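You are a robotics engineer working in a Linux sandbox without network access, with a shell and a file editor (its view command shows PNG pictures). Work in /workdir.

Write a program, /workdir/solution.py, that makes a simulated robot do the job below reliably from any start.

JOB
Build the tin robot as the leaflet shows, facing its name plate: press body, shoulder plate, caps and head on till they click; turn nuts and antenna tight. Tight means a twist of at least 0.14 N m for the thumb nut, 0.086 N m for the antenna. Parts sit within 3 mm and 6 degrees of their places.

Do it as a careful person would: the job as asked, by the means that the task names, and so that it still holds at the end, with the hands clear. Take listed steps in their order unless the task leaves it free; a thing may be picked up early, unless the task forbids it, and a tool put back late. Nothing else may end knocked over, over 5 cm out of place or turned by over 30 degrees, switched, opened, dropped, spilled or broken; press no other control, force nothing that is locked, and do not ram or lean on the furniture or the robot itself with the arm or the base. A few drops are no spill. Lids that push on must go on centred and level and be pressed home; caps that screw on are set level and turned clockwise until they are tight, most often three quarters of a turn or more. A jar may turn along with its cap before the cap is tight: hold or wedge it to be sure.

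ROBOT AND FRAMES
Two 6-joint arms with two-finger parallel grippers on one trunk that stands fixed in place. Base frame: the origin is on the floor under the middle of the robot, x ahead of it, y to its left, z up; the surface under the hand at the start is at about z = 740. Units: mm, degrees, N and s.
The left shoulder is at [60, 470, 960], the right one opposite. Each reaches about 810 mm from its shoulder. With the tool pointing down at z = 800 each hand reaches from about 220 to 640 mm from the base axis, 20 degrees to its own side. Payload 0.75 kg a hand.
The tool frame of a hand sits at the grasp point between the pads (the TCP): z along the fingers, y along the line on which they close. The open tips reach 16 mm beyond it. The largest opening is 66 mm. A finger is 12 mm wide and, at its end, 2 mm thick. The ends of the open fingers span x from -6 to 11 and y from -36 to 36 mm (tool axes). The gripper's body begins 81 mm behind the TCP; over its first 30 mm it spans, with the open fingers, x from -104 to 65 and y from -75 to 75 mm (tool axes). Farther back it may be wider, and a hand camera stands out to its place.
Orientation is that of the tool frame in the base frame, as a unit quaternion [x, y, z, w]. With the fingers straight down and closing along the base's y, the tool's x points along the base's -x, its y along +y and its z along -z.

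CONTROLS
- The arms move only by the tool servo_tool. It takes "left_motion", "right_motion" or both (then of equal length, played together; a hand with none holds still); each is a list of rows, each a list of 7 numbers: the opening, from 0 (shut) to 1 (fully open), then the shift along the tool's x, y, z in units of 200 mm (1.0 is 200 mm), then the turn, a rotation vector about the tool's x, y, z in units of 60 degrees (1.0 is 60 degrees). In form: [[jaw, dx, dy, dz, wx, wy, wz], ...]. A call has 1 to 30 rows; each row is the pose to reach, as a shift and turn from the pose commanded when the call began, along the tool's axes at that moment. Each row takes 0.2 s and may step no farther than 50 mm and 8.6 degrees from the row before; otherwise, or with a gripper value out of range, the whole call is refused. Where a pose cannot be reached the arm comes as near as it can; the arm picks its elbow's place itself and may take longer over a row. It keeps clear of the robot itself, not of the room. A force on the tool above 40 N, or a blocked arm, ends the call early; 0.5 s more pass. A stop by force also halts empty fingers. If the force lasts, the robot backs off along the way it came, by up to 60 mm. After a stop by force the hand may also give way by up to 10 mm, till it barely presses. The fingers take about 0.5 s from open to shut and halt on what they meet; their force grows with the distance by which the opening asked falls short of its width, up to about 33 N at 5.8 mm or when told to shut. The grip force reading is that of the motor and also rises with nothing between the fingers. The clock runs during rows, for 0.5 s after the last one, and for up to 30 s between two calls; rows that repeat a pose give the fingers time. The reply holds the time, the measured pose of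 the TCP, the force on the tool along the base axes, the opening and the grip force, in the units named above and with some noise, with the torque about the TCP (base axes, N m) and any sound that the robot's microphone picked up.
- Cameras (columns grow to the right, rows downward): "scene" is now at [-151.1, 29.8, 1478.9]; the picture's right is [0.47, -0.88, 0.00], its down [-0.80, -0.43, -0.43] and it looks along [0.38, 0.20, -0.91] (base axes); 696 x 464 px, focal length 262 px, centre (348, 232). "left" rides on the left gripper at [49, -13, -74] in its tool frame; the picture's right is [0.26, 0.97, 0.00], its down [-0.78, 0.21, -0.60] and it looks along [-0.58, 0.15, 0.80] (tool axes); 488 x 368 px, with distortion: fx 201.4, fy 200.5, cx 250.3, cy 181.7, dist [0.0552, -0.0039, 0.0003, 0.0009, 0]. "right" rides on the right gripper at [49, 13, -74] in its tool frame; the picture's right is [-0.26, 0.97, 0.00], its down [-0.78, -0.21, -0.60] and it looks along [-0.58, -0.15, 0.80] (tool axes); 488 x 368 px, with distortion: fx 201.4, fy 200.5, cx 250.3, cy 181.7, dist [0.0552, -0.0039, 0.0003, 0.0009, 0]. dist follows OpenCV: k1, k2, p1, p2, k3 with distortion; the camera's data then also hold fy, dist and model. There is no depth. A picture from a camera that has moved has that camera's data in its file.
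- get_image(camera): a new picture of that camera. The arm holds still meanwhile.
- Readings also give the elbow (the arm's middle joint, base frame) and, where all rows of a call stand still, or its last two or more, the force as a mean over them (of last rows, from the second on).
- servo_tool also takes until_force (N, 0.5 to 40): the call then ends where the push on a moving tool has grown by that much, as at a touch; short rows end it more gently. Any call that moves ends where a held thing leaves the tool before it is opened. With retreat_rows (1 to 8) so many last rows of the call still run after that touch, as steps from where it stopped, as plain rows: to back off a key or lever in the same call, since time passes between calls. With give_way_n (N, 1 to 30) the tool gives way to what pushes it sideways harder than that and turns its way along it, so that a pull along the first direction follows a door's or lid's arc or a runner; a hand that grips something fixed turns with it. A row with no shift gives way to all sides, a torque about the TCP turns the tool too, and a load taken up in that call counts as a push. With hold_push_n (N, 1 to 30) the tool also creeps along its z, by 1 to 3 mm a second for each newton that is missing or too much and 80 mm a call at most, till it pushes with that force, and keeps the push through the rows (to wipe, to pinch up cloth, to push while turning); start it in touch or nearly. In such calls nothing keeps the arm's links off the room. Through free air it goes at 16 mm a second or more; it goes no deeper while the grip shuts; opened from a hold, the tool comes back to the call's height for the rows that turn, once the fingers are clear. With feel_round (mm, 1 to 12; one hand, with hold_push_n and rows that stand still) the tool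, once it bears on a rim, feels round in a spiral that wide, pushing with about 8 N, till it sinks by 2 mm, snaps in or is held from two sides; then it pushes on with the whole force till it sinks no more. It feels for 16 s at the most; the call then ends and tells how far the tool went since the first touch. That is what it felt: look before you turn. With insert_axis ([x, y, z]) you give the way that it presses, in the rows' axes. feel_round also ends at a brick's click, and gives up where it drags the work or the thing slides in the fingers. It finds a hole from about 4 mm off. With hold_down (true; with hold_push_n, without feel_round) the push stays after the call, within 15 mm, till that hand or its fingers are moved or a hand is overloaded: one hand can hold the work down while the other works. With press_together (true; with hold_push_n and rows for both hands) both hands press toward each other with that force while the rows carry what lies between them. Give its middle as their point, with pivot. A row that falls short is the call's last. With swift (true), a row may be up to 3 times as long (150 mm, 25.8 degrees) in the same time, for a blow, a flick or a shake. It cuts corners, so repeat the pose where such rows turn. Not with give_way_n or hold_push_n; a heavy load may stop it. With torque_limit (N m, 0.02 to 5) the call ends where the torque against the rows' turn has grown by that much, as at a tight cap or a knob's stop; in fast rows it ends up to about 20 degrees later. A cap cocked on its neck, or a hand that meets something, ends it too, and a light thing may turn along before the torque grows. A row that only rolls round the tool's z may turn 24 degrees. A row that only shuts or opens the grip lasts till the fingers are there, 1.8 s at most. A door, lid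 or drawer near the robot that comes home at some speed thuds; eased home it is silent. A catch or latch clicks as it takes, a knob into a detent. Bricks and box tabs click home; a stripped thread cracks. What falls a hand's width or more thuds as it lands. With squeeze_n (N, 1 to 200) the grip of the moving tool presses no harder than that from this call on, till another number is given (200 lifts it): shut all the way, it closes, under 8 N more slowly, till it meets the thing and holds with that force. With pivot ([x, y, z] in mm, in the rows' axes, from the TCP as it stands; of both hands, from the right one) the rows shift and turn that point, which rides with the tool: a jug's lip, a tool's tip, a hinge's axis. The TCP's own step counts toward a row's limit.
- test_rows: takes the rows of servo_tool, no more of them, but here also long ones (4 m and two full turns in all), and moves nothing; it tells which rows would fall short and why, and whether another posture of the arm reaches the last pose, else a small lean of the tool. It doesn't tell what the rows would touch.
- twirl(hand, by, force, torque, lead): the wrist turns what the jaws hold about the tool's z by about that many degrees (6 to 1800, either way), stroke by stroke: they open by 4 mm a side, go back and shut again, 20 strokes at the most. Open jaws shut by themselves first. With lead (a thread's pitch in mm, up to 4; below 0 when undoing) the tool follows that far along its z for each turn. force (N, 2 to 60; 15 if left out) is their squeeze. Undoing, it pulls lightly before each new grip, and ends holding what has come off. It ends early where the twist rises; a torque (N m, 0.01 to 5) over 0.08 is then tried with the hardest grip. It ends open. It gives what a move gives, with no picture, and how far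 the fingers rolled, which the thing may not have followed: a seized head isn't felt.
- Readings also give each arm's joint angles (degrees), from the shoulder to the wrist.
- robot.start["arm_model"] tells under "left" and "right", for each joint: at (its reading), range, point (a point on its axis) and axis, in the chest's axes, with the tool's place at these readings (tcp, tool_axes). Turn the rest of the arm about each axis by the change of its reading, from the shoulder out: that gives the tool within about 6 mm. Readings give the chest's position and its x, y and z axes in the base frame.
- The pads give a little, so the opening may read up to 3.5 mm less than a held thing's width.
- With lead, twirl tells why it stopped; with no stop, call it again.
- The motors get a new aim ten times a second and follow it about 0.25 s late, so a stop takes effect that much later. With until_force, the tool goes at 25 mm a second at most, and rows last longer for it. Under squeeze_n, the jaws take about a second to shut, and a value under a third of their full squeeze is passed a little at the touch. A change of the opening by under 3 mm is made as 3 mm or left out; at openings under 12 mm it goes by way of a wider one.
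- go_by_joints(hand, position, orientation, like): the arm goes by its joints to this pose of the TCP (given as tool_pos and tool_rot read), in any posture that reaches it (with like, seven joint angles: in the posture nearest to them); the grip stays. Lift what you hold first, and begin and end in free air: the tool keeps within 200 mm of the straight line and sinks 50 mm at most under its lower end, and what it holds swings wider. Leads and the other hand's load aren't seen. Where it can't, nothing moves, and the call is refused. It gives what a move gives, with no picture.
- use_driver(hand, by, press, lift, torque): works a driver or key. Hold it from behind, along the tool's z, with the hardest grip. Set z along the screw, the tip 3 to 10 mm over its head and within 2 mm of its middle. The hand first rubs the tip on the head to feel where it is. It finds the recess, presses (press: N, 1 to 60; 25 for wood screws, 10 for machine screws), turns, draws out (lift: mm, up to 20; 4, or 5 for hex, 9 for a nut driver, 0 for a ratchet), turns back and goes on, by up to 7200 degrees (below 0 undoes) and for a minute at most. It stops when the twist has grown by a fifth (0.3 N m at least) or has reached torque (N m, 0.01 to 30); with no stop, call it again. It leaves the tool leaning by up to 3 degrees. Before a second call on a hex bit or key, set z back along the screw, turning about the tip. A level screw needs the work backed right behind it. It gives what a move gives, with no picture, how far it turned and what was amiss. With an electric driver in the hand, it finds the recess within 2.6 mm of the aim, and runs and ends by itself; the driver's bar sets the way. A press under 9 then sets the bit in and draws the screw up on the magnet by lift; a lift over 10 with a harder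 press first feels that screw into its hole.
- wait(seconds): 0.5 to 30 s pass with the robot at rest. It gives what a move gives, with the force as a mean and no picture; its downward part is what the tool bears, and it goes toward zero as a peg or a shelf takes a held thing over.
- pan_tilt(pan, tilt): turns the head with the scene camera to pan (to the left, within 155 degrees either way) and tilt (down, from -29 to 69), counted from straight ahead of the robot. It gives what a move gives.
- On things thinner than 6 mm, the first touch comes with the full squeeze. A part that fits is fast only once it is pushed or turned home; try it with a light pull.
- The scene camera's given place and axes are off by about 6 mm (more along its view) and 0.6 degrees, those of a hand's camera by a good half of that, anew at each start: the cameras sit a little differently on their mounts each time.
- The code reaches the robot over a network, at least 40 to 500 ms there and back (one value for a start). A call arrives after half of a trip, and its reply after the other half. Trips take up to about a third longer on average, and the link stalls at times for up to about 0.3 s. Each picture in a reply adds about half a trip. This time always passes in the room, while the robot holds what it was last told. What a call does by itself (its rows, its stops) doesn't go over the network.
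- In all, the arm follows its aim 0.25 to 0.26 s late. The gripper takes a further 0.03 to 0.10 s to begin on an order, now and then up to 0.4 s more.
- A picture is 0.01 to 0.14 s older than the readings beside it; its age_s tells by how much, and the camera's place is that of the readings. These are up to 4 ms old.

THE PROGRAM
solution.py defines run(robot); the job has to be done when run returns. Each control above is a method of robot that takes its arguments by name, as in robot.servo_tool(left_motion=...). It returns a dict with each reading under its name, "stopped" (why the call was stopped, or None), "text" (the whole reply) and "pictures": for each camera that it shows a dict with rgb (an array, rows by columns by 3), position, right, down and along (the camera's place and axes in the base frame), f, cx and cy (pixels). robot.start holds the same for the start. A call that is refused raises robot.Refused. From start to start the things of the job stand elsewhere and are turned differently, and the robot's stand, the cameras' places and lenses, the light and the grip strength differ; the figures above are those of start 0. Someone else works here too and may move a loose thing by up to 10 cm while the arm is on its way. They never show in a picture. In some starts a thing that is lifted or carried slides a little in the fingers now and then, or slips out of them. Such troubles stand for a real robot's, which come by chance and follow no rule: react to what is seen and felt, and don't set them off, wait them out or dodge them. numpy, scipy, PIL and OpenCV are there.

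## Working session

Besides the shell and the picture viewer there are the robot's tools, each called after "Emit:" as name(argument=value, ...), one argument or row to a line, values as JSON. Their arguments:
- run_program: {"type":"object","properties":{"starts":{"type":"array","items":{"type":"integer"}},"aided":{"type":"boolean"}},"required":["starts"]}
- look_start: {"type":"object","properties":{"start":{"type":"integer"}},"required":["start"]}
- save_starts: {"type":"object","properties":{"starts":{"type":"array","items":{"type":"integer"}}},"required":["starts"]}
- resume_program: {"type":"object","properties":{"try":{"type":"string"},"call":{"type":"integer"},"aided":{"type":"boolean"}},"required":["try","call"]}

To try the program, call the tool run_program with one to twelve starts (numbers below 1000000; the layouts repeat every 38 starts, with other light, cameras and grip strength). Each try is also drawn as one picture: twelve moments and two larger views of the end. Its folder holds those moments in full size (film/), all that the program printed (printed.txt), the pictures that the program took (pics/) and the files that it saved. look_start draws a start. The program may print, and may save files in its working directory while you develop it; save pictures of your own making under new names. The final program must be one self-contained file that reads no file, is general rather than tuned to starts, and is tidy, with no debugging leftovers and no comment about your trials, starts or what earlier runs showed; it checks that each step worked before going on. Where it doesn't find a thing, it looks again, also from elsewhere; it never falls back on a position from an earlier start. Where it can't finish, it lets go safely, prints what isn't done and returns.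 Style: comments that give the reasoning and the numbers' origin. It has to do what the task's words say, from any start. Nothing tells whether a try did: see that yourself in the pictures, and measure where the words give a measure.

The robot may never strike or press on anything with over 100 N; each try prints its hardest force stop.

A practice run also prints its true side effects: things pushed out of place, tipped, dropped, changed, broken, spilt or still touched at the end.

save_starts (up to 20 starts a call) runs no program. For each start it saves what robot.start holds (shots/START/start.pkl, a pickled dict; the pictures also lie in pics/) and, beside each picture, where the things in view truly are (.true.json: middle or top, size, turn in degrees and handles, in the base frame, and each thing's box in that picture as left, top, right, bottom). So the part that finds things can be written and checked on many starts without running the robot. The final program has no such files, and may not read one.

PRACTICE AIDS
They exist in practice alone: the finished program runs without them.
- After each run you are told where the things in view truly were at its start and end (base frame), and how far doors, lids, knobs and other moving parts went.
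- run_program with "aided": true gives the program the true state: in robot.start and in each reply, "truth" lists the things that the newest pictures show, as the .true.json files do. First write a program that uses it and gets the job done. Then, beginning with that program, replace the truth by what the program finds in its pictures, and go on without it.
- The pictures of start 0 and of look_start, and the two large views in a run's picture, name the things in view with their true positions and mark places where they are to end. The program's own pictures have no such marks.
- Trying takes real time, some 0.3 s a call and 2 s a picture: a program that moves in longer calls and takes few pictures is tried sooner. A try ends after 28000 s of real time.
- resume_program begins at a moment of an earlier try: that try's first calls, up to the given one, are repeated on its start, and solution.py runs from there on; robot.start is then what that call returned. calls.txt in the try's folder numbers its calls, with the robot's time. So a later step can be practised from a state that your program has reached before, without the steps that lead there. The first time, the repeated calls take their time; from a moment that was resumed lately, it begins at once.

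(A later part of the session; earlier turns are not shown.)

```bash
cd /workdir; cat src/j_job.py; cat src/e_arm.py
```

```text
# ---------------------------------------------------------------------------
# The job: the leaflet's steps in turn, each tried again from a fresh look when it fails.
# ---------------------------------------------------------------------------

class Job(Builder):
    TRIES = 9

    def open_step(self):
        return next((step for step in self.steps if not step.done), None)

    def choose(self, step):
        """The nearest loose part for the step, after a look at the table."""
        kin = [part for part in self.kit if part.kind == step.kind and not part.built]
        self.take_stock([])
        if not any(part in self.parts for part in kin):
            self.take_stock([part.root for part in kin])
        if not any(part in self.parts for part in kin):
            # What fell may be propped up against something, in a way that no draft explains.
            for point in sorted(self.puzzles, key=lambda point: np.linalg.norm(point - kin[0].root.whence))[:2]:
                self.shove(point, min(kin[0].shape.radius, 40))
            raise Trouble('the %s was not found' % step.kind)
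        return min((part for part in kin if part in self.parts), key=lambda part: np.linalg.norm(part.centre - self.left.linkage.shoulder))

    def set_up(self):
        self.take_stock(self.kit)
        if not self.built('stand').guess:
            raise Trouble('the stand was not found')
        self.prepare_site()
        note_stage(self, 'set up')

    def carry_out(self, step):
        """Takes up the step where the last attempt left it."""
        arm, viewers = self.left, []
        if step.begun:
            self.check_stand()
        step.begun = True
        if arm.held and arm.held is not step.part:
            self.put_away(arm)
        if not (step.part and step.part.built):
            if not arm.held:
                step.part = self.choose(step)
                self.fetch(step.part, self.final_grasps(step))
                arm.clicked = False
                note_stage(self, 'held ' + step.kind)
                if arm.thudded:
                    raise Trouble('something was heard to fall')
            viewers = self.put_on(step)
            if step.finish == 'press':
                self.press(step, self.tool_at(step, 0, self.lead))
            if step.finish == 'screw':
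                self.seat(step, [0.3, 0.3, 1, 0.3, 0.3, 1], step.stop)
            else:
                self.leave(step)
        elif step.finish == 'screw':
            if not (self.hover(step) and self.locate(step, [arm])):
                self.look_for(step)
                if not self.hover(step):
                    raise Trouble('the left hand can not get at the %s again' % step.kind)
            self.take_hold(step)
        if step.finish == 'press' and not arm.clicked:
            viewers = []
            self.push_home(step)
        if step.finish == 'screw':
            self.screw(step)
        elif not self.verify(step, viewers):
            self.look_for(step)
        self.park(self.right)
        step.done = True
        note_stage(self, 'done ' + step.kind)

    def look_for(self, step):
        """The part is not seen in its place. If it isn't on the table either, the light has hidden it."""
        part = step.part
        part.built = False
        self.lose(part)
        self.take_stock([part])
        if part.guess:
            step.done = False
            raise Trouble('the %s has fallen off' % part.kind)
        print('The %s is not clearly seen in its place, but it is nowhere else.' % part.kind)
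        self.seat(step, [0.7, 0.7, 1.5, 0.7, 0.7, 2.5])

    def straighten(self):
        """Tightening the antenna swings the head round in its neck; the arms have as much play, and the key works out."""
        for step in reversed(self.steps):
            if step.kind in (*SWINGING, 'key'):
                self.belief.loosen(step.part.guess, [0.7, 0.7, 0.7, 1, 1, 3])
                if not self.verify(step, []) and not step.finish:
                    self.look_for(step)

    def audit(self):
        """Looks the robot over from round about, for what sits loosely on it may have been knocked off."""
        self.check_stand()
        loose, best = [step for step in self.steps if step.done and not step.finish], {}
        parts = [part for part in self.kit if part.built]
        for arm, yaws in product(self.arms, ((-60, -40, -80), (0, 15, -15), (60, 40, 80))):
            q = self.viewpoint(arm, np.mean([part.centre for part in parts], axis=0), yaws, (30, 45, 15))
            if loose and q is not None and not arm.held:
                self.park(arm.other)
                self.travel(arm, q, Arm.FULL)
                for step in loose:
                    self.belief.loosen(step.part.guess, [0.4, 0.4, 0.1, 0.1, 0.1, 0.5])
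                found = self.look([arm], parts, reaches=(8, 4, 2), search=24)
                best.update({step: max(found[step.part], best.get(step, 0)) for step in loose
                             if self.robot_seen and self.seen[step.part] >= 20})
        note('audit', {step.kind: round(share, 2) for step, share in best.items()})
        for step in loose:
            if not (self.verify(step, []) if step.kind == 'key' else best.get(step, 1) > FOUND):
                self.look_for(step)
        self.left.thudded = self.right.thudded = False

    def advance(self):
        """Does the first step that is still open. Returns False if there is none, and a last look finds all in order."""
        step = self.open_step()
        if step is None or self.left.thudded:
            self.audit()
        if step is None:
            self.straighten()
        else:
            self.carry_out(step)
        return step is not None

    def back_off(self, arm):
        """Draws an empty hand out from between things, along its fingers if it can."""
        if arm.jaw < arm.opening + 2:
            arm.grip(arm.opening + 12)
        if self.gaps(arm, arm.balls(), self.obstacles()).min() < 15:
            for T in (arm.T @ shift(0, 0, -35), raised(arm.T, 35)):
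                if arm.posture(T, arm.q, 0.5) is not None:
                    arm.glide(T, step=10)
                    break

    def recover(self, thorough):
        """Brings both hands into free air, empty. What came from the rack can't stand, so it is kept at first."""
        step = self.open_step()
        for arm in self.arms:
            part, feeding = arm.held, False
            if part and step and part is step.part and self.built('stand').guess:
                distance, error = self.whereabouts(step)
                feeding = distance < step.gates[0] + self.HOVER + 3 and np.linalg.norm(error[:3]) < 15
            if part and self.empty(arm):
                # What left the fingers over its pins has most likely slid down them; that is checked later.
                if feeding:
                    self.seat(step, [0.7, 0.7, 1.5, 0.7, 0.7, 2.5], step.stop * (step.finish == 'screw'))
                else:
                    self.lose(part)
            elif part and arm.stops > 1:
                # A load that keeps the arm from moving has caught on something.
                self.lose(part)
            if not arm.held:
                self.back_off(arm)
            elif feeding:
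                self.draw_out(step)
        for arm in self.arms:
            if arm.held and (thorough or arm.held.kind not in RACKED):
                self.put_away(arm)

    def check_stand(self):
        """A mishap may have shifted the stand, so an empty hand's camera measures it anew."""
        stand = self.built('stand')
        if not stand.guess:
            self.take_stock([stand])
        if not stand.guess:
            raise Trouble('the stand was not found')
        for arm in self.arms:
            q = None if arm.held else self.viewpoint(arm, stand.centre, (0, 25, -25, 50, -50), (25, 12, 40))
            if q is not None:
                self.park(arm.other)
                self.travel(arm, q, Arm.FULL)
                self.belief.loosen(stand.guess, [3, 3, 0, 0, 0, 3])
                self.sight(arm, stand, 24)
                return

    def attempt(self, action):
        for tries in range(self.TRIES):
            try:
                if tries:
                    self.recover(tries % 3 == 0)
                return action()
            except (Trouble, ArithmeticError, LookupError, StopIteration, ValueError) as trouble:
                print('Trouble: %s.' % trouble)
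                note_error(trouble)
                note_stage(self, 'TROUBLE %s' % trouble)
        raise Trouble('it failed %d times over' % self.TRIES)

    def finish(self):
        self.recover(True)
        for arm in self.arms:
            self.park(arm)

    def run(self):
        try:
            self.attempt(self.set_up)
            if all(self.attempt(self.advance) for _ in range(2 * len(self.steps))):
                raise Trouble('parts keep falling off')
            print('The robot is built.')
        except Trouble as trouble:
            left = [step.kind for step in self.steps if not step.done] or ['the last check']
            print('Giving up, as %s. Not done: %s.' % (trouble, ', '.join(left)))
        try:
            self.attempt(self.finish)
        except Trouble:
            print('The hands could not be taken clear.')


def run(robot):
    Job(robot).run()


# ---------------------------------------------------------------------------
# Moving an arm. Targets are true poses of the tool; the commands lead them by
# the joints' sag and friction.
# ---------------------------------------------------------------------------

class Trouble(Exception):
    """A step did not go as meant; the message says what was seen or felt."""


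def floats(values):
    return np.asarray(values, float).tolist()


def finger_balls():
    """Balls (x, y, z, radius) that fill the finger on the tool's +y side, with its pad at y = 0."""
    balls = []
    for z in (15.2, 12, 8, 3, -4, -13, -24, -37, -52, -70):
        t = min((16.2 - z) / 71.2, 1)
        inner, outer = 6.8 * t, 1.8 + 29.2 * t
        r = (outer - inner) / 2
        balls += [(x, inner + r, z, r) for x in np.linspace(-1.3 - 24.7 * t + r, 8.6 + 16 * t - r, 3)]
    return np.array(balls)


FINGER_BALLS = finger_balls()
# The rail, the large camera, the small camera and the motors, each about 5 mm over size.
PALM_BALLS = np.array([(x, y, -99, 24) for x in (-16, 16) for y in (-55, -28, 0, 28, 55)]
                      + [(-80, 0, -112, 36), (-48, 0, -128, 30), (52, -11, -84, 20), (52, 11, -84, 20),
                         (0, 0, -138, 42), (0, 0, -178, 42)], float)


def hand_balls(opening):
    finger = FINGER_BALLS + [0, opening / 2, 0, 0]
    return np.r_[finger, finger * [1, -1, 1, 1], PALM_BALLS]


def moved(T, balls):
    return np.c_[apply(T, balls[:, :3]), balls[:, 3]]


class Arm:
    ROW_SHIFT, ROW_TURN = 48.0, 8.2     # Just under what servo_tool allows a row.
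    FULL, GIRTH = 66.0, 45.0            # The largest opening, and the radius of the arm's links.
    # Degrees that each joint gives for 1 N m, from the torque that is read against the joints' lag.
    GIVE = np.array([0.17, 0.135, 0.14, 0.7, 0.7, 4.0])

    def __init__(self, robot, side, belief):
        self.robot, self.side, self.belief = robot, side, belief
        self.linkage = Linkage(robot.start, side)
        self.tool = belief.add(TrueTool(self.linkage), TrueTool.SPREAD)
        self.take(robot.start)
        self.picture = Picture(robot.start['pictures'][side])
        self.told_mount = inv(self.linkage.tool(self.q)) @ self.picture.read
        self.mount = belief.add(Guess(self.told_mount), [2.5, 2.5, 4, 0.3, 0.3, 0.3])
        self.first_axes, self.offset_sums = self.read[:3, :3], np.c_[0.25 * np.eye(3), np.zeros(3)]
        self.jaw, self.held, self.other = self.FULL, None, None
        self.bias, self.calls, self.stops = np.zeros(6), 0, 0
        self.clicked = self.thudded = False
        self.lose_aim()

    @property
    def q(self):
        return self.tool.q

    @property
    def T(self):
        return self.tool.link()[0]

    def refine(self, q, read):
        """The joints are read to 0.1 degree, nearly 1 mm at the hand; the tool's pose tells them ten times finer."""
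        T, slopes = self.linkage.slopes(q)
        q = q + np.linalg.solve(slopes.T @ slopes + 0.1 * np.eye(6), slopes.T @ to_step(inv(T) @ read))
        if self.q is not None:
            keep = np.r_[np.ones(18), np.full(6, math.exp(-np.abs(q - self.q).sum() / 150 - 0.002))]
            self.tool.value = self.tool.value * keep
            self.belief.loosen(self.tool, TrueTool.SPREAD * np.sqrt(1 - keep ** 2), keep)
        self.tool.q = q

    def take(self, reply):
        """Takes over the readings of a reply."""
        own = {key[len(self.side) + 1:]: value for key, value in reply.items() if key.startswith(self.side + '_')}
        self.read = pose(own['tool_pos'], Rotation.from_quat(own['tool_rot']).as_matrix())
        self.refine(np.delete(own['joint angles'], 2), self.read)
        self.opening, self.grip_force = own['opening'], own['gripper_force']
        self.force = np.array(own.get('mean force', own['contact_force']), float)
        self.twist = -self.T[:3, 2] @ own['ft_torque']      # Positive where something resists a clockwise roll.

    def call(self, control, **arguments):
        try:
            reply = getattr(self.robot, control)(**arguments)
        except self.robot.Refused as refusal:
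            raise Trouble('%s was refused: %s' % (control, refusal))
        self.take(reply)
        self.other.take(reply)
        self.listen(reply)
        self.stopped = reply['stopped'] or next((key for key in reply if 'out of reach' in key), None)

    def listen(self, reply):
        sounds = reply['text'].partition('heard')[2]
        if 'snap' in sounds or 'click' in sounds:
            self.clicked = self.other.clicked = True
        if 'thud' in sounds:
            self.thudded = self.other.thudded = True

    def shoot(self):
        """Takes a picture. The arm may have crept on since the last reply, which the camera's given place tells.

        That place and the tool's reading differ by a steady offset of about 1 mm along the base's axes. The mount
        hides it in the hand's first attitude; in others it shows, and is worked out by least squares."""
        reply = self.robot.get_image(camera=self.side)
        self.listen(reply)
        self.picture = Picture(reply['pictures'][self.side], self.picture.table_tint)
        told = self.picture.read @ inv(self.told_mount)
        shown = np.eye(3) - told[:3, :3] @ self.first_axes.T
        self.offset_sums += shown.T @ np.c_[shown, (told - self.read)[:3, 3]]
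        offset = np.linalg.solve(self.offset_sums[:, :3], self.offset_sums[:, 3])
        self.refine(self.q, shift(*-shown @ offset) @ told)
        return self.picture

    def balls(self, q=None, opening=None):
        """Balls that fill the arm; those of the fingers come first."""
        q = self.q if q is None else q
        T, _, points = self.linkage.frames(q + self.tool.value[:6])
        links = np.r_[np.linspace(points[3], points[2], 7), np.linspace(points[2], points[1], 5)[1:3]]
        return np.r_[moved(self.tool.at(q)[0], hand_balls(self.opening if opening is None else opening)),
                     np.c_[links, np.full(len(links), self.GIRTH)]]

    def posture(self, T, near=None, spare=4.0):
        """The readings for a true pose, or None. The wrist stays bent one way, clear of its dead point,
        and the elbow keeps 16 degrees of bend; `spare` degrees are left to the joints' limits."""
        found = [q for q in self.tool.readings(T, spare) if q[4] > 4 + 2 * spare and abs(q[3]) < 110
                 and q[2] - self.linkage.kink > 8 + 2 * spare]
        return found[0] if found and (near is None or np.abs(found[0] - near).max() < 60) else None

    def line(self, poses, step, near):
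        """Readings along straight lines through true poses, `step` mm apart."""
        path = [near]
        for A, B in zip([poses[0]] + poses, poses):
            span = to_step(inv(A) @ B)
            n = math.ceil(max(np.linalg.norm(span[:3]) / step, np.linalg.norm(span[3:]) / min(6, 1 + step / 3), 1))
            for k in range(1, n + 1):
                path.append(self.posture(blend(A, B, k / n), path[-1], 0.5))
                if path[-1] is None:
                    raise Trouble('a straight move is out of reach of the %s arm' % self.side)
        return path[1:]

    def command(self, q, lean):
        """The command that brings the joints to rest at q, when they come from the sides that `lean` tells."""
        sag, drag = self.linkage.sag_and_drag(q)
        return q - sag + lean * drag - self.bias

    def lose_aim(self):
        """After a call that set its own course, the command is taken to be where the arm would rest."""
        self.lean, self.sure = np.zeros(6), False
        self.aim = self.command(self.q, self.lean)

    def regain_aim(self):
        """Rows count from the last command, which a move by the joints makes known again. In free air only."""
        T = self.linkage.tool(self.aim)
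        with suppress(Trouble):     # Near the other arm it may be refused; the rows then count from a guess.
            self.call('go_by_joints', hand=self.side, position=floats(T[:3, 3]), like=floats(np.insert(self.aim, 2, 0)),
                      orientation=floats(Rotation.from_matrix(T[:3, :3]).as_quat()))
            self.sure, self.calls = not self.stopped, 0

    def split(self, aims):
        """Puts in as many commands as it takes to keep each step within the limits of a row."""
        out, last = [], self.aim
        for aim in aims:
            n = 1
            while True:
                between = np.linspace(last, aim, n + 1)
                poses = [self.linkage.tool(q) for q in between]
                steps = np.array([to_step(inv(A) @ B) for A, B in zip(poses, poses[1:])])
                excess = max(np.linalg.norm(steps[:, :3], axis=1).max() / self.ROW_SHIFT,
                             np.linalg.norm(steps[:, 3:], axis=1).max() / self.ROW_TURN)
                if excess <= 1:
                    break
                n = max(n + 1, int(n * excess))
            out += list(between[1:])
            last = aim
        return out

    def play(self, aims, jaw=None, **options):
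        """Sends rows through these commands, with the opening in mm. Any early end is a Trouble."""
        self.jaw = self.jaw if jaw is None else min(jaw, self.FULL)
        aims = self.split(aims)
        while aims:
            start = inv(self.linkage.tool(self.aim))
            steps = np.array([to_step(start @ self.linkage.tool(aim)) for aim in aims[:30]])
            # A rotation vector wraps round at 180 degrees, so a call ends before that.
            steps = steps[np.logical_and.accumulate(np.linalg.norm(steps[:, 3:], axis=1) < 170)]
            rows = np.c_[np.full(len(steps), self.jaw / self.FULL), steps / np.repeat([200, 60], 3)]
            self.call('servo_tool', **{self.side + '_motion': floats(rows)}, **options)
            self.aim, aims, self.calls = aims[len(rows) - 1], aims[len(rows):], self.calls + 1
            if self.stopped:
                self.lose_aim()
                self.stops += 1
                raise Trouble('the %s arm was stopped: %s' % (self.side, self.stopped))

    def lead(self, path, last):
        """The commands that draw the joints along a path of readings; a joint that hardly moves keeps its lean."""
        aims = []
        for q in path:
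            moving = np.abs(q - last) > 0.15
            self.lean, last = np.where(moving, np.sign(q - last), self.lean), np.where(moving, q, last)
            aims.append(self.command(q, self.lean))
        return aims

    def glide(self, *poses, step=20.0, jaw=None):
        """Moves along straight lines."""
        self.play(self.lead(self.line([self.T, *poses], step, self.q)[1:], self.q), jaw)

    def land(self, start, end, step, jaw=None, free=True):
        """Moves from `start` to `end` so that it arrives within a millimetre.

        A joint stops anywhere within its band of friction, unless it is drawn there from a known side.
        So every joint is first wound back beyond that band. A landing in free air also teaches the bias."""
        path = self.line([start, end], step, self.q)
        travel = path[-1] - path[0]
        self.lean = np.where(np.abs(travel) > [0.5, 0.1, 0.1, 0.5, 0.5, 0.5], np.sign(travel), [1, 1, 1, 1, 0, 1])
        back = self.command(path[0], -self.lean) - self.lean * np.maximum(0.3 - 0.3 * np.abs(travel), 0)
        self.play([back, back] + [self.command(q, self.lean) for q in path[1:]], jaw)
        if free and self.sure:
            self.bias += 0.3 * np.clip(self.q - path[-1], -0.4, 0.4)

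    def bend(self, force):
        """What to add to the command for the tool to push with this force (N, base axes) and in no other way."""
        T, axes, points = self.linkage.frames(self.q)
        return self.GIVE * (np.cross(axes, T[:3, 3] - points) @ force) / 1000

    def grip(self, jaw, **options):
        self.play([self.aim], jaw, **options)

    def roll(self, by, rate, **options):
        """Turns the wrist alone, clockwise by so many degrees, `rate` to a row. Returns whether it was stopped."""
        count = max(math.ceil(abs(by) / rate), 1)
        rows = [[self.jaw / self.FULL, 0, 0, 0, 0, 0, float(by * k / count / 60)] for k in range(1, count + 1)]
        self.call('servo_tool', **{self.side + '_motion': rows}, **options)
        self.aim = self.aim + [0, 0, 0, 0, 0, by * self.linkage.sign]
        if self.stopped:
            self.lose_aim()
        return bool(self.stopped)
```

```bash
cd /workdir; sed -n 1,330p src/i_build.py
```

```text
# ---------------------------------------------------------------------------
# Building: the left hand puts each part on while the right hand's camera watches from the side.
# ---------------------------------------------------------------------------

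class Step:
    """One part's place in its host's frame. It goes in along `way`; `gates` are the distances
    from its place at which a hole has to meet a pin."""

    def __init__(self, kind, host, seat, gates, finish=None, stop=0.0, torque=0.0, way=-Z):
        self.kind, self.host, self.seat, self.gates = kind, host, shift(*seat), gates
        self.finish, self.stop, self.way, self.torque = finish, stop, way, torque
        # A wide part that is blocked at one end swings in the fingers, and so lets the hand sink some way too.
        self.deep = 3.3 if kind in ('body', 'shoulder') else 2.3
        # How far in a part has to be to be pressed or let go; the panel slides down the rest of its slot by itself.
        self.enough = gates[-1] - 3 if finish == 'press' else gates[-1] - 7 if kind == 'panel' else stop + 2.5
        self.part, self.spin, self.pushes, self.begun, self.done = None, 0, 0, False, False


# The leaflet's order. The places follow from the parts' sizes: each rests on the one before.
STEPS = (
    [('foot', 'stand', (s * 22, -5.6, 15.5), (84.5, 73, 8.5)) for s in BOTH]
    + [('leg', 'stand', (s * 22, 6, 31.5), (68.5, 57)) for s in BOTH]
    + [('hip', 'stand', (0, 6, 77.5), (22.5, 11))]
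    + [('nut', 'stand', (s * 22, 6, 88.5), (11.5,), 'screw', 6.2, 0.14) for s in BOTH]
    + [('body', 'hip', (0, 0, 5), (6.5,), 'press', 1),
       ('motor', 'body', (0, 3.8, 29), (43, 16.4)),
       ('key', 'body', (57.4, 3.8, 47.3), (37.3, 15.3), None, 0, 0, -X),
       ('panel', 'body', (0, -21.6, 30), (42, 35), None, 19),
       ('shoulder', 'body', (0, 0, 65.8), (6.2,), 'press')]
    + [('arm', 'shoulder', (s * 52, 0, 11.8), (23.6, 15.8)) for s in BOTH]
    + [('cap', 'shoulder', (s * 52, 0, 27.6), (7.8,), 'press') for s in BOTH]
    + [('ring', 'shoulder', (0, 0, 11.8), (21, 9.3)),
       ('head', 'shoulder', (0, 0, 22.8), (10,), 'press'),
       ('crown', 'head', (0, 0, 37.6), (17.6,)),
       ('antenna', 'head', (0, 0, 47.8), (7.4,), 'screw', 4, 0.086)])
# Where the fingertips can push on a part that has to click, and their opening there.
PUSHES = {'body': ((0, 2.6, 29), 0), 'shoulder': ((0, 0, 11.8), 30), 'cap': ((0, 0, 15.8), 0), 'head': ((0, 0, 37), 18)}


class Swollen:
    """A shape with 10 mm to spare round it."""

    def __init__(self, shape):
        self.shape = shape

    def gaps(self, points, radii):
        return self.shape.gaps(points, radii + 10)


class Builder(Handler):
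    HOVER = 7.0     # A part is lined up this far before its first gate.
    SWEEP = 93.0    # Half the stand's diagonal, with 12 mm to spare.

    def __init__(self, robot):
        super().__init__(robot)
        self.steps = [Step(*step) for step in STEPS]

    def built(self, kind):
        return next(part for part in self.kit if part.kind == kind and part.built)

    def corridor(self, start, end):
        """The room that the stand sweeps, turning as it may."""
        sweep = Shape(rod(2 * self.SWEEP, 0, 100, BLACK))
        return [(shift(*point, TABLE_Z), sweep) for point in np.linspace(start, end, 2 + int(np.linalg.norm(end - start) / 40))]

    def within(self, part, shapes):
        balls = moved(part.T, part.shape.balls)
        return any(shape.gaps(apply(inv(T), balls[:, :3]), balls[:, 3]).min() < 0 for T, shape in shapes)

    def rack_gap(self, *corners):
        """How near the stand comes to the rack on ways through these points; sliding swings its corners by a third as far."""
        stand, rack = self.built('stand'), self.first('rack')
        corners = np.broadcast_arrays(stand.T[:2, 3], *corners)
        way = np.concatenate([np.linspace(a, b, 12) for a, b in zip(corners, corners[1:])])
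        if not rack.guess:
            return np.full(way.shape[1], 99.0)
        slid = np.linalg.norm(np.diff(way, axis=0, prepend=way[:1]), axis=2).cumsum(0)
        edge = apply(rack.T, list(product(np.linspace(-75, 75, 9), (-22, 22), [0])))[:, :2]
        seen = np.abs((edge - way[:, :, None]) @ stand.T[:2, :2])
        square = np.linalg.norm(np.maximum(seen - stand.shape.high[:2], 0), axis=3).min(2)
        return np.maximum(square - slid / 3, np.linalg.norm(seen, axis=3).min(2) - self.SWEEP)[1:].min(0)

    def choose_site(self):
        """Where to build, and where to slide the stand next; the rack has to stay, so the way may lead round it.

        Twirling needs an upright hand, which reaches 560 mm at the antenna's height."""
        here = self.built('stand').T[:2, 3]
        grid = np.stack(np.meshgrid(np.arange(280, 600, 10.0), np.arange(-50, 350, 10.0)), -1).reshape(-1, 2)
        grid = np.r_[[here], grid[self.beyond_table(grid) < -90]]
        left, right = (np.linalg.norm(grid - arm.linkage.shoulder[:2], axis=1) for arm in self.arms)
        length = np.linalg.norm(grid - here, axis=1)
        costs = (0.02 * np.maximum(left - 460, 0) + 0.02 * np.maximum(right - 780, 0) + 0.003 * length + (length > 0)
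                 + 100 * ((left > 515) | (left < 340) | (right > 860)) + 2 * (self.rack_gap(grid) < 5) * (length > 0))
        costs += 0.012 * np.maximum(self.beyond_table(grid) + 170, 0)       # What falls should stay on the table.
        # The key goes in from 115 mm to the side, where the hand must still be able to lean either way.
        key = np.linalg.norm(grid + 115 * self.built('stand').T[:2, 0] - self.left.linkage.shoulder[:2], axis=1)
        costs += 0.04 * np.maximum(key - 515, 0)
        # The right hand passes its parts over at the table's front edge, midway between the arms: that has to stay free.
        front = -self.table[np.argmin(self.table[:, 0]), 2] / self.table[:, 0].min()
        costs += 0.06 * np.maximum(220 - np.linalg.norm(grid - [max(front + 60, 300), 0], axis=1), 0)
        way = np.linspace(np.broadcast_to(here, grid.shape), grid, 12)
        for part in self.parts:
            if part.host is None and not part.built:
                gaps = cdist(way.reshape(-1, 2), apply(part.T, part.shape.balls[:, :3])[:, :2]).min(1).reshape(12, -1)
                if part.kind == 'rack':
                    costs += 2 * ramp(gaps[-1], 170, 100) + 30 * ramp(gaps[-1], 110, 80) * (length > 0)
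                else:
                    costs += 0.3 * ramp(gaps[-1], 170, 100) + (gaps.min(0) < 100) * (length > 0)
        hemmed = np.zeros(len(grid))
        for T, shape in self.fixtures:
            P = apply(inv(T), np.c_[grid, np.full(len(grid), TABLE_Z + 10)])
            hemmed += 0.2 * (30 - shape.gaps(P, np.full(len(P), 150.0)))
        site = grid[np.argmin(costs + hemmed)]
        if self.rack_gap([site])[0] > 5:
            return site, site
        costs = (0.003 * (length + np.linalg.norm(grid - site, axis=1)) + 0.1 * np.maximum(15 - self.rack_gap(grid, site), 0)
                 + 0.02 * np.maximum(left - 620, 0) + 0.1 * hemmed + 100 * (length < 40))
        return site, grid[np.argmin(costs)]

    def drag_stand(self, site):
        """The stand outweighs the hand's payload, so it is slid by the foot of its leading rod."""
        arm, stand = self.left, self.built('stand')
        way = np.r_[site - stand.T[:2, 3], 0]
        ahead = max(GRIPS['stand'], key=lambda grip: stand.T[:3, :3] @ grip.centre @ way)

        def aslant(grasp):
            return abs(np.cross(stand.T[:3, :3] @ grasp.across, unit(way))[2])

        others = self.obstacles([stand])
        holds = list(islice(self.holds(arm, stand, stand.T, others, [
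            g for g in grasps('stand') if g.grip is ahead and abs(g.tilt) >= 20]), 120))
        holds.sort(key=lambda hold: hold[0] - 0.8 * min(abs(hold[1].tilt), 30) + 60 * aslant(hold[1]))
        for share, (_, grasp) in product((1, 0.7, 0.4), holds):
            # A pull along the pads makes the rod creep out of them within some 110 mm; a pull across them doesn't.
            pull = way * min(share, 80 / (aslant(grasp) * np.linalg.norm(way) + 1))
            if all(self.room(arm, stand, shift(*(pull * t)) @ stand.T, grasp, others) for t in (1, 0.5)):
                note('drag', pull, grasp.spin, grasp.tilt, aslant(grasp))
                if self.close_on(arm, stand, grasp):
                    start = arm.T
                    arm.glide(shift(*pull) @ start, step=10)
                    self.lay(stand, shift(*((arm.T - start)[:3, 3] * [1, 1, 0])) @ stand.T, 8, 15)
                    arm.grip(grasp.gape)
                    arm.glide(arm.T @ shift(0, 0, -self.BACK), raised(arm.T @ shift(0, 0, -self.BACK), 45))
                    self.travel(arm, self.viewpoint(arm, stand.centre, (0, 25, -25), (0, 12, 25)), Arm.FULL)
                    self.sight(arm, stand, 24)
                return
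        raise Trouble('the left hand can not get at the stand')

    def survey_stand(self):
        """Views of the stand from several sides place it, and teach both arms their true poses near it."""
        stand = self.built('stand')
        for arm in self.arms:
            facing = heading(stand.centre - arm.linkage.shoulder)
            views = [(0, 10, 260), (-70, 0, 210), (70, 0, 210), (0, 0, 170)] if arm is self.left else [(0, 35, 260), (-45, 45, 230), (45, 45, 230)]
            for yaw, pitch, distance in views:
                q = arm.posture(self.aimed(arm, stand.centre, downward(stand.centre, facing + yaw, pitch), distance))
                if q is not None and self.gaps(arm, arm.balls(q), self.obstacles(), ()).min() > 15:
                    self.travel(arm, q, Arm.FULL)
                    self.sight(arm, stand, 24)
            self.park(arm)

    def prepare_site(self):
        stand = self.built('stand')
        for _ in range(9):
            site, stop = self.choose_site()
            note('site', site, stop, stand.T[:2, 3], heading(stand.T[:3, 0]))
            if np.linalg.norm(site - stand.T[:2, 3]) < 25:
                break
            corridor = self.corridor(stand.T[:2, 3], stop) + self.corridor(stop, site)
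            for part in self.loose():
                if self.within(part, corridor):
                    self.fetch(part, self.upright_grasps(part), corridor)
            self.drag_stand(stop)
        self.survey_stand()
        self.clear_shadow()

    def clear_shadow(self):
        """Moves away the parts that no hand could get at once the robot has grown beside them."""
        stand, fixtures = self.built('stand'), self.fixtures
        places, robot = {'stand': stand.T}, []
        for step in self.steps:
            places[step.kind] = places[step.host] @ step.seat
            for part in self.loose():
                if part.kind == step.kind:
                    finals, others = self.upright_grasps(part), self.loose()
                    try:
                        self.fixtures = fixtures + robot
                        shadowed = self.next_move(part, finals, (), others) is None
                    finally:
                        self.fixtures = fixtures
                    if shadowed:
                        note('shadowed', part.kind, part.centre)
                        self.fetch(part, finals, [(stand.T, Shape(rod(300, 0, 250, BLACK)))])
            robot.append((places[step.kind], Swollen(SHAPES[step.kind])))

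    def goal(self, step, distance=0.0, spin=0.0):
        """The pose that the step's part is to have, this far before its place."""
        return self.built(step.host).T @ shift(*(-step.way * distance)) @ step.seat @ turn(Z, spin)

    def stroke(self, step, H, grip, spin, spare):
        """How good it is to put the part on with the tool at H in its frame; None if it can't be done.

        A plan keeps some degrees and millimetres to `spare`, since the part will sit a little otherwise in the hand."""
        arm, way, stop = self.left, [], step.stop + grip.short
        for distance in (step.gates[0] + 20, step.gates[0], (step.gates[0] + stop) / 2, stop):
            way.append(arm.posture(self.goal(step, distance, spin) @ H, way[-1] if way else None, spare))
            if way[-1] is None:
                return None
        balls = np.concatenate([arm.balls(q, grip.width + 6) for q in way])
        gap = self.gaps(arm, balls, self.obstacles([step.part]), ()).min()
        if gap < spare - 4.5:
            return None
        # The other camera sees most when it looks between the fingers; a twirl needs the wrist's roll both ways.
        side = (self.goal(step, 0, spin) @ H)[:3, 0] @ unit((self.goal(step)[:3, 3] - self.right.linkage.shoulder) * [1, 1, 0])
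        return 2 * min(gap, 8) + 8 * abs(side) - abs(way[0][5]) / (6 if step.finish == 'screw' else 20), way[0]

    def best_spin(self, step, H, grip, spare):
        options = [(self.stroke(step, H, grip, spin, spare), spin) for spin in range(0, 360, REPEAT.get(step.kind, 360))]
        return max(((found[0], spin) for found, spin in options if found), default=(0, None))[1]

    def final_grasps(self, step):
        @cache
        def serves(grip, spin, tilt):
            return self.best_spin(step, Grasp(grip, spin, tilt).H, grip, 3.5) is not None

        steepest = 30 if step.kind in RACKED else 0
        return [g for g in grasps(step.kind) if g.grip.final and abs(g.tilt) <= steepest + 20 * g.grip.flat
                and serves(g.grip, g.spin % REPEAT.get(step.kind, 360), g.tilt)]

    def tool_at(self, step, distance, offset=np.zeros(6)):
        """The tool's pose that holds the part this far before its place, off by a small step in the host's axes."""
        goal = self.goal(step, distance)
        return goal @ from_step(offset) @ turn(Z, step.spin) @ inv(step.part.T) @ self.left.T

    def whereabouts(self, step):
        """How far the part is before its place, and its step from the line that it should go along."""
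        error = to_step(inv(self.goal(step)) @ step.part.T @ turn(Z, -step.spin))
        distance = -error[:3] @ step.way
        error[:3] += distance * step.way
        return distance, error

    def push(self, step):
        return -self.left.force @ self.goal(step)[:3, :3] @ step.way

    def neighbours(self, step):
        """What is measured along with the step's part: its host first."""
        host = self.built(step.host)
        return [host] + [part for part in self.parts if part.built and part is not host and part is not step.part
                         and np.linalg.norm(part.centre - self.goal(step)[:3, 3]) < part.shape.radius + 45]

    def line_up(self, step, viewers, distance):
        """Holds the part still, this far before its place, and measures it and the host with both cameras."""
        arm = self.left
        for _ in range(3):
            self.gauge(viewers, step.part, self.neighbours(step))
            if not self.robot_seen:
                raise Trouble('the stand is not where it was')
            now, error = self.whereabouts(step)
            note('  lined up', now, error, np.sqrt(np.diag(self.belief.doubt([Back(link) for link in self.built(step.host).chain[::-1]] + step.part.chain))))
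            if np.linalg.norm(error[:3]) < 2.5 and np.linalg.norm(error[3:]) < 2 and abs(now - distance) < 4:
                return
            arm.land(self.tool_at(step, distance + 8), self.tool_at(step, distance), 2)

    def peck(self, step, gate, offset):
        """Tries the gate straight on; returns how deep the part went, and where. A blocked part presses with some 9 N."""
        # Winding the joints back draws the part out by another 3 mm, and it has to stay within the gate before.
        start = min([gate + 5] + [before - 5.5 for before in step.gates if before > gate])
        self.left.land(self.tool_at(step, start, offset), self.tool_at(step, gate - 4.2, offset), 1.6, free=False)
        distance, error = self.whereabouts(step)
        note('  peck depth %.1f push %.1f' % (gate - distance, self.push(step)), error, offset[:3])
        if 0.5 < gate - distance < step.deep:
            # It is on a chamfer or in a tight hole, and gets twice the push.
            self.left.glide(self.tool_at(step, gate - 8, offset), step=2)
            note('  twice depth %.1f push %.1f' % (gate - self.whereabouts(step)[0], self.push(step)))
        return gate - self.whereabouts(step)[0], error[:3]

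    def enter(self, step, gate, viewers):
        """Gets the hole onto its pin. A blocked peck makes the spots round it less likely; the next goes to the likeliest.

        The cameras are right to some 0.5 mm, seldom worse than 2 mm, and a landing scatters by 0.6 mm.
        Returns False if something stops the part well before the gate."""
        across = np.array([axis for axis in np.eye(3) if not axis @ step.way])
        spots = self.lead[:3] + np.array(list(product(np.linspace(-3, 3, 25), repeat=2))) @ across

        def near(points):
            return np.exp(-cdist(points, spots, 'sqeuclidean') / 2 / 0.6 ** 2)

        odds, drift = (1.5 + cdist([self.lead[:3]], spots, 'sqeuclidean')[0]) ** -2.5, np.zeros(3)
        for count in range(1, 25):
            self.lead[:3] = spots[np.argmax(near(spots) @ odds)]
            depth, spot = self.peck(step, gate, self.lead - np.r_[drift, 0, 0, 0])
            if not -4 < depth < step.deep:
                self.lead[:3] -= drift
                return depth > 0
            # A chamfer or a pin may have kept the part from the spot that it was sent to, so both lose some of their odds.
            odds *= (1 - 0.6 * near([spot])[0]) * (1 - 0.3 * near([self.lead[:3]])[0])
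            drift = np.clip(drift + 0.3 * np.clip(spot - self.lead[:3], -1.5, 1.5), -1.5, 1.5)
            if count % 6 == 0 or depth > 1.6:
                # The pecks may have shifted the part in the fingers.
                self.left.glide(self.tool_at(step, gate + 4), step=4)
                self.gauge(viewers, step.part, self.neighbours(step))
        raise Trouble('the %s does not go in' % step.kind)

    def slide(self, step, distance):
        arm = self.left
        arm.glide(self.tool_at(step, distance, self.lead), step=4)
        note('  slid', distance, *self.whereabouts(step), self.push(step))

    def present(self, part):
        """The hand that holds a flat part sees it edge on, so the other camera is shown its face."""
        arm, spot = self.left, self.built('stand').T[:3, 3] + 215 * Z
        facing = heading(spot - self.right.linkage.shoulder)
        postures = [arm.posture(downward(spot, facing + yaw)) for yaw in (-75, -105, 75, 105)]
        self.travel(arm, min((q for q in postures if q is not None), key=lambda q: abs(q[5])))
        if self.watch(self.right, part.centre, [part]):
            self.belief.loosen(part.guess, [1, 0, 2, 0, 3, 0])
            self.gauge([self.right], part, enough=0.8)

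    def approach(self, step):
        """Brings the held part before its first gate, and the right camera beside it."""
        arm, part = self.left, step.part
        if part.kind in RACKED and not arm.grasp.grip.flat:
            self.present(part)
        H = inv(part.T) @ arm.T
        spin = self.best_spin(step, H, arm.grasp.grip, 0.5)
        if spin is None:
            raise Trouble('the %s can not go on as it is held' % part.kind)
        step.spin, gate = spin, step.gates[0]
```

```bash
cd /workdir; sed -n 331,660p src/i_build.py; cat dev.py | head -120
```

```text
        self.travel(arm, self.stroke(step, H, arm.grasp.grip, step.spin, 0.5)[1])
        self.gauge([arm], part, self.neighbours(step))
        arm.land(self.tool_at(step, gate + 16), self.tool_at(step, gate + self.HOVER), 2)
        postures = [arm.posture(self.tool_at(step, d), None, 0.5) for d in (gate / 2, step.stop, gate + 25)]
        point = apply(self.goal(step, 0.7 * gate), part.shape.centre * [1, 1, 0])
        watched = self.watch(self.right, point, [part, self.built(step.host)], [q for q in postures if q is not None])
        return [arm] + [self.right] * watched

    def feed(self, step, viewers):
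        end, self.lead = step.stop + self.left.grasp.grip.short, np.zeros(6)
        if step.kind == 'panel':
            self.tuck_panel(step)
        else:
            for gate in step.gates:
                if self.whereabouts(step)[0] > gate + 8:
                    self.slide(step, gate + 4)
                tucked = step.kind == 'motor' and gate == step.gates[-1] and self.tuck_motor(step)
                if not tucked and not self.enter(step, gate, viewers):
                    return
            self.slide(step, end - 1.5)
        if not step.finish and end + 1.5 < self.whereabouts(step)[0] < step.gates[-1] - 4:
            self.slide(step, end - 6)       # The soft arm needs more lead against a tight hole.

    def corner_first(self, step, slope):
        """Returns a function for the tool's pose with the part tilted onto one of its front corners.

        That corner is the one which leaves the arm the most room; x counts toward its side."""
        def poses(side):
            corner = shift(side * step.part.shape.high[0], step.part.shape.low[1])
            return lambda distance, x, y, share: self.tool_at(step, distance, to_step(
                shift(side * x, y) @ corner @ turn(Y, side * share * slope[1]) @ turn(X, share * slope[0]) @ inv(corner)))

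        return min(map(poses, BOTH), key=lambda at: at(step.gates[0], 0, 0, 1)[2, 2]
                   + 9 * (self.left.posture(at(step.gates[0], 0, 0, 1.2)) is None))

    def tuck_motor(self, step):
        """The motor's pocket is square-edged and narrower than a landing's scatter. So a corner of the motor dips
        3 mm into it and slides to the pocket's corner, whose walls guide the rest. Returns whether it went in."""
        arm, gate, at = self.left, step.gates[-1], self.corner_first(step, (7, 5))
        for _ in range(3):
            arm.land(at(gate + 5, -3, 3, 1), at(gate - 3.5, -3, 3, 1), 2, free=False)
            note('  tuck', *self.whereabouts(step), arm.force)
            arm.glide(at(gate - 4, 3, -3, 1), at(gate - 5, 3, -3, 0), at(gate - 9, 1, -1, 0), step=1.5)
            note('  tuck', *self.whereabouts(step), arm.force)
            if self.whereabouts(step)[0] < gate - 3:
                return True
        return False

    def tuck_panel(self, step):
        """The panel's slot leaves it 0.5 mm each way, and a corner that catches would swing it in the fingers.

        So one corner goes in first, leaning on the front wall and then on the slot's end, which guide the rest."""
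        arm, (wall, slot), at = self.left, step.gates, self.corner_first(step, (0, 12))
        arm.land(at(wall + 8, -4, 1.5, 1), at(slot + 3.5, -4, 1.5, 1), 2, free=False)
        note('  tuck', *self.whereabouts(step), arm.force)
        arm.glide(at(slot + 3.5, -4, -1.8, 1), at(slot - 5, -4, -1.5, 1), step=1.5)
        note('  tuck', *self.whereabouts(step), arm.force)
        arm.glide(at(slot - 5, 1.5, -1.2, 0.75), at(slot - 5, 2.2, -1, 0), at(slot - 10, 1, -0.5, 0), at(step.stop, 0, 0, 0), step=1.5)
        note('  tuck', *self.whereabouts(step), arm.force)

    def put_on(self, step):
        """Brings the part onto its pins, and checks with both cameras that it has not just slid in the fingers."""
        arm, part = self.left, step.part
        for _ in range(3):
            viewers = self.approach(step)
            self.line_up(step, viewers, step.gates[0] + self.HOVER)
            self.feed(step, viewers)
            self.belief.loosen(part.guess, [0.5, 0, 1.5, 0, 3, 0])
            self.gauge(viewers, part, self.neighbours(step))
            distance, error = self.whereabouts(step)
            note('  in place', distance, error)
            if step.finish == 'press' and arm.clicked:
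                return viewers
            # Of a key that is in, only half of its round wing shows, which tells its angle poorly.
            if (distance < step.enough + arm.grasp.grip.short and np.linalg.norm(error[:3]) < 3
                    and np.linalg.norm(error[3:]) < (20 if part.kind == 'key' else 6)):
                return viewers
            if not self.draw_out(step):
                break
        raise Trouble('the %s stops %.0f mm short of its place' % (part.kind, distance))

    def pull(self, step):
        """Takes the held part back off its pins. Returns False if it is caught there.

        A pull on a caught part would lift the stand. It shows as the arm staying behind in the first 10 mm."""
        arm, start, distance = self.left, self.left.T, self.whereabouts(step)[0]
        way = self.goal(step)[:3, :3] @ step.way
        arm.glide(shift(*(-10 * way)) @ start, step=3)
        if self.whereabouts(step)[0] < distance + 4.5:
            arm.glide(start, step=3)
            return False
        arm.glide(shift(*(-way * max(step.gates[0] + self.HOVER + 5 - distance, 12))) @ start, step=6)
        return True

    def draw_out(self, step):
        """Pulls the held part off, unless a thread or a catch has it. Returns False, with the hand empty, if it stays."""
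        fast = self.left.clicked if step.finish == 'press' else step.finish and self.whereabouts(step)[0] < step.stop + 1.5
        if not fast and self.pull(step):
            return True
        note('  caught', self.whereabouts(step)[0])
        self.leave(step)
        return False

    def seat(self, step, spread, distance=0.0):
        """From now on the step's part counts as a piece of the robot."""
        self.put(step.part, self.built(step.host), shift(*(-step.way * distance)) @ step.seat, spread)
        step.part.built, step.spin = True, 0

    def leave(self, step):
        """Lets go of the part in its place."""
        arm, grip = self.left, self.left.grasp.grip
        self.seat(step, [0.7, 0.7, 1.5, 0.7, 0.7, 2.5], step.stop if step.finish == 'screw' else grip.short)
        self.let_go(arm, grip.width + (5 if grip.short else 10), max(step.gates[0] - 20, 0) + 35)

    def locate(self, step, viewers):
        """Measures the part where it sits, or else higher up on its pins. Returns False if it is seen at neither."""
        part, others = step.part, self.neighbours(step)
        self.belief.loosen(self.built('stand').guess, [0.5, 0.5, 0, 0, 0, 0.4])
        for viewer in viewers:
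            viewer.shoot()
        start, before, results = self.belief.save(), self.whereabouts(step)[0], []
        for distance in [before, *np.arange(0, step.gates[0] + 4, 4)]:
            self.belief.restore(start)
            if results:
                self.belief.loosen(part.guess, [1, 1, 2, 2, 2, 4])
                part.guess.move([*step.way * (before - distance), 0, 0, 0])
            results.append((self.fit(viewers, [part] + others, (8, 4, 2))[part], self.belief.save()))
            if results[-1][0] > 0.6 or len(results) == 1 and part in self.hidden:
                self.belief.restore(results[-1][1])
                note('placed', step.kind, results[-1][0], *self.whereabouts(step))
                return True
        found, best = max(results, key=lambda result: result[0] + 0.08 * (result is results[0]))
        self.belief.restore(best)
        note('placed', step.kind, found, *self.whereabouts(step))
        return found > FOUND

    def misfit(self, step):
        """How far the part is off its place, as a share of the 3 mm and 6 degrees that the job allows.

        The head's and the arms' play adds to that of the plate and the hip under them, so it counts for more."""
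        distance, error = self.whereabouts(step)
        error[5] *= 1.4 if step.kind in SWINGING else REPEAT.get(step.kind) != ROUND
        if step.kind == 'key':
            error[[2, 4]] = 0       # Its wing sinks as far as the hole's play allows, whatever is done.
        return max(math.hypot(distance, *error[:3]) / 3, np.linalg.norm(error[3:]) / 6)

    def hover(self, step):
        """Brings the open hand over a part that sits on the robot. Returns False if there is no room to grip it."""
        arm, part = self.left, step.part
        steepest = 50 if step.kind in (*SWINGING, 'key') else 20 * (step.kind in RACKED)
        options = [Grasp(g.grip, g.spin, g.tilt, room=10) for g in grasps(part.kind)
                   if abs(g.tilt) <= steepest and not g.skew and (g.grip.final or step.kind == 'arm')]
        for _, grasp in self.best_holds(arm, part, self.obstacles([part, part.host]), options):
            self.park(self.right)
            self.travel(arm, arm.posture(part.T @ grasp.H @ shift(0, 0, -self.BACK), None, 0.5), Arm.FULL)
            arm.grasp = grasp
            return True
        return False

    def take_hold(self, step):
        T = step.part.T @ self.left.grasp.H
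        self.left.land(T @ shift(0, 0, -30), T, 4, self.left.grasp.gape)

    def nudge(self, step, excess):
        """Grips the part and moves it to its place, and farther by a share `excess`, as the fingers and the pile give."""
        arm, part = self.left, step.part
        self.take_hold(step)
        arm.grip(0)
        distance, error = self.whereabouts(step)
        error[5] *= REPEAT.get(step.kind) != ROUND
        arm.glide(self.tool_at(step, -1.5 - 0.5 * max(distance, 0), -error * [0, 0, 0, 0, 0, excess]), step=2)
        note('  nudged', step.kind, distance, error, arm.force)
        self.seat(step, [0.7, 0.7, 1.5, 1, 1, 3])
        self.let_go(arm, arm.grasp.gape, self.BACK)

    def measure(self, step):
        """Locates a part on the robot with the left camera. The key is viewed from the side, as only its rim shows from above."""
        if step.kind == 'key':
            self.park(self.right)
            self.watch(self.left, step.part.centre, [step.part, self.built(step.host)])
            self.belief.loosen(step.part.guess, [3, 0, 0, 0, 0, 0])
        else:
            self.hover(step)
        return self.locate(step, [self.left])

    def verify(self, step, viewers):
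        """Sees to it that a part that was let go sits in its place. Returns False if it isn't there at all."""
        if viewers and self.locate(step, viewers) and self.misfit(step) < 0.6:
            return True
        excess, before = -0.2, 0.0
        for nudges in range(5):
            if not self.measure(step):
                return False
            if self.misfit(step) < 0.6 or nudges == 4 or not self.hover(step):
                break
            if step.kind == 'key':
                self.look([self.left], self.neighbours(step), reaches=(8, 4, 2))
            # The excess grows while the part stays turned the same way, and is dropped once it has overshot.
            angle = self.whereabouts(step)[1][5]
            excess, before = (excess + 0.7) * (angle * before >= 0), angle
            self.nudge(step, excess)
        if self.misfit(step) > 1:
            print('The %s could not be set quite in its place.' % step.kind)
        return True

    def take_off(self, step):
        """Pulls at a part that doesn't seem to get fast. Returns whether it came off; it is then set down on the table."""
        arm, part = self.left, step.part
        arm.grip(0, squeeze_n=200)
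        self.put(part, arm, inv(arm.T) @ part.T, [1.2, 0.3, 0.8, 1.5, 2, 1], arm.grasp.grip.pad)
        part.built = False
        if not self.pull(step):
            self.seat(step, [0.3, 0.3, 1, 0.3, 0.3, 1])
            return False
        self.put_away(arm)
        return True

    def follow_stand(self, step, spin):
        """A stroke may rock the stand along by some millimetres and turn it, so it is measured anew."""
        self.belief.loosen(self.built('stand').guess, [2, 2, 0, 0, 0, spin])
        self.belief.loosen(step.part.guess, [0, 0, 1, 0, 0, 0])
        self.look([self.left], self.neighbours(step) + [step.part], reaches=(12, 8, 4, 2), search=16)
        return self.robot_seen

    def screw(self, step):
        """Runs the part down its thread in strokes of the wrist, then tightens it by the torque that is read."""
        arm = self.left
        width, sense, slipped, idle = arm.grasp.grip.width, arm.linkage.sign, False, 0
        arm.grip(width + 14)
        self.park(self.right)
        for _ in range(18):
            if not arm.sure:
                arm.regain_aim()
            arm.roll(-165 - sense * arm.aim[5], 23.5)
            if not self.follow_stand(step, 1.5):
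                raise Trouble('the stand is not where it was')
            # With the fingertips where its bottom began, the pads hold the part all the way down its thread.
            # The wrist's axis is near the pads' edge, where a part that gets tight may be squeezed out;
            # so on the last two turns it is taken nearer their middle.
            axis, last = self.goal(step), self.whereabouts(step)[0] < 1.8
            ahead = unit(np.cross(arm.T[:3, 1], -axis[:3, 2]))
            T = pose(apply(axis, [0, 0, step.stop + 16.2]), np.c_[ahead, np.cross(ahead, axis[:3, 2]), -axis[:3, 2]])
            T = T @ shift(-2.5 if slipped else -1.3 * last)
            arm.land(raised(T, 6), T, 2, free=False)
            arm.lean = np.zeros(6)
            # This squeeze holds twice the torque that ends a stroke, and slips before it harms the thread.
            arm.play([arm.command(arm.posture(T, None, 0.5), arm.lean)] * 3, 0, squeeze_n=round(380 / width))
            # A stop comes 0.25 s late, so the last strokes are slower.
            by, rate = (270, 9) if last else (300, 16)
            stopped = slipped or arm.roll(by, rate, torque_limit=0.08)
            note('  stroke', self.whereabouts(step)[0], arm.T[:3, 3] - T[:3, 3], arm.opening, arm.q[5], arm.twist, stopped)
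            if stopped and self.tighten(step):
                self.let_go(arm, width + 14, 40)
                if not self.follow_stand(step, 5):
                    self.check_stand()
                return
            slipped, idle = arm.opening < width - 3.5, idle + (last and not stopped)
            if idle > 4 and not slipped and step.kind == 'nut':
                # A nut that fell may stand upside down, which doesn't show. It then spins without taking the thread.
                if self.take_off(step):
                    self.lay(step.part, step.part.T @ shift(0, 0, step.part.shape.high[2]) @ UNDER)
                    raise Trouble('the nut does not take the thread')
                idle = 0
            arm.grip(width + 14)
        raise Trouble('the %s does not get tight' % step.kind)

    def tighten(self, step):
        """The wrist's own friction reads as up to 0.08 N m, and the reading scatters by 0.03 N m."""
        arm, twists = self.left, []
        least = arm.grasp.grip.width - 3.5
        if arm.opening > least:
            arm.grip(0, squeeze_n=200)
        while arm.opening > least:
            if len(twists) > 1 and np.mean(twists[-2:]) > step.torque + 0.12:
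                return True
            if len(twists) == 9 or abs(arm.aim[5]) > 170:
                break
            arm.roll(3, 1.5)
            twists.append(arm.twist)
            note('  twist', arm.twist, arm.q[5], arm.aim[5], arm.opening)
        return False

    def press(self, step, T):
        """Pushes harder and harder with the tool at T, till there is a click or the hand slides past the part's place.

        Push fits take up to 25 N; the push stays under the 40 N at which the robot stops by itself."""
        arm = self.left
        way = self.goal(step)[:3, :3] @ step.way
        rest = arm.command(arm.posture(T, None, 0.5), arm.lean)
        for force in range(14, 60, 7):
            if not arm.clicked and self.push(step) < 31 and (arm.T - T)[:3, 3] @ way < 2.5:
                arm.play([rest + arm.bend(way * force)] * 2)
                note('  press', force, *self.whereabouts(step), arm.force, (arm.T - T)[:3, 3])
        T = shift(*way * max((arm.T - T)[:3, 3] @ way, 0)) @ T
        arm.play([arm.command(arm.posture(T, None, 0.5), arm.lean)])

    def push_home(self, step):
        """A fit may be tighter than the pads' friction; the fingertips then push on the part from above."""
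        arm, (point, jaw) = self.left, PUSHES[step.kind]
        if not self.hover(step):
            raise Trouble('the left hand can not get at the %s again' % step.kind)
        if not self.locate(step, [arm]):
            return
        step.pushes += 1
        if step.pushes % 3:
            T = self.goal(step) @ pose(point, arm.grasp.H) @ shift(-3.6, 0, -16.2)
            arm.grip(jaw)
            arm.land(raised(T, 50), T, 4, free=False)
            self.press(step, T)
            arm.glide(raised(T, 60), step=12)
            if not arm.clicked:
                raise Trouble('the %s does not click' % step.kind)
        else:
            # Either its click was missed, or it is not the way round that it seemed to be. A pull tells which.
            self.take_hold(step)
            if self.take_off(step):
                self.lose(step.part)
                raise Trouble('the %s does not take hold' % step.kind)
            self.let_go(arm, arm.grasp.gape, self.BACK)
import glob as _g, pickle, sys, os, time, json
for _f in sorted(_g.glob('/workdir/src/*.py')): exec(compile(open(_f).read(),_f,'exec'))
from mont import mont
np.set_printoptions(linewidth=200,suppress=True,precision=2)
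def overlay(sightings,scale=3,crop=True,pad=12,size=None,flip=True):
    pic=sightings[0].picture
    im=cv2.resize(np.clip(pic.rgb[:,:,::-1],0,255).astype(np.uint8),None,fx=scale,fy=scale,interpolation=cv2.INTER_CUBIC)
    act=lay_out(sightings,2.0); pts=[]
    for s in act:
        s.find_edges(3); s.pull(.9)
        for uv,sh in zip(s.uv,s.shares):
            p=(uv+.5)*scale-.5; pts.append(p)
            cv2.circle(im,(int(p[0]*16),int(p[1]*16)),12,(0,255,0) if sh>.4 else (255,0,255),-1,cv2.LINE_AA,4)
    if crop and pts:
        pts=np.array(pts); lo=pts.min(0); hi=pts.max(0); c=(lo+hi)/2; h=int(max(hi-lo)/2+pad*scale)
        im=cv2.getRectSubPix(im,(2*h,2*h),(round(c[0])-.5,round(c[1])-.5))
    if size: im=cv2.resize(im,(size,int(size*im.shape[0]/im.shape[1])),interpolation=cv2.INTER_AREA if im.shape[1]>size else cv2.INTER_CUBIC)
    return cv2.rotate(im,cv2.ROTATE_180) if flip else im
NAME={'robot stand':'stand','robot foot':'foot','robot leg':'leg','hip plate':'hip','spring motor':'motor','chest panel':'panel','winding key':'key','robot arm':'arm','neck ring':'ring','crown disc':'crown','thumb nut':'nut','robot body':'body','shoulder plate':'shoulder','robot head':'head','shoulder cap':'cap','antenna':'antenna'}
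def truth_pose(t):
    n=NAME[t['name']]; T=shift(*t['centre'])@turn(Z,t['yaw'])@turn(X,t['tilt'])@shift(*-SHAPES[n].centre)
    if n not in('panel','key') and t['foot_top_z'][0]<742:
        T[2,3]+=740-(apply(T,SHAPES[n].vertices)[:,2].min() if t['tilt']>45 else T[2,3])
    return n,T
```

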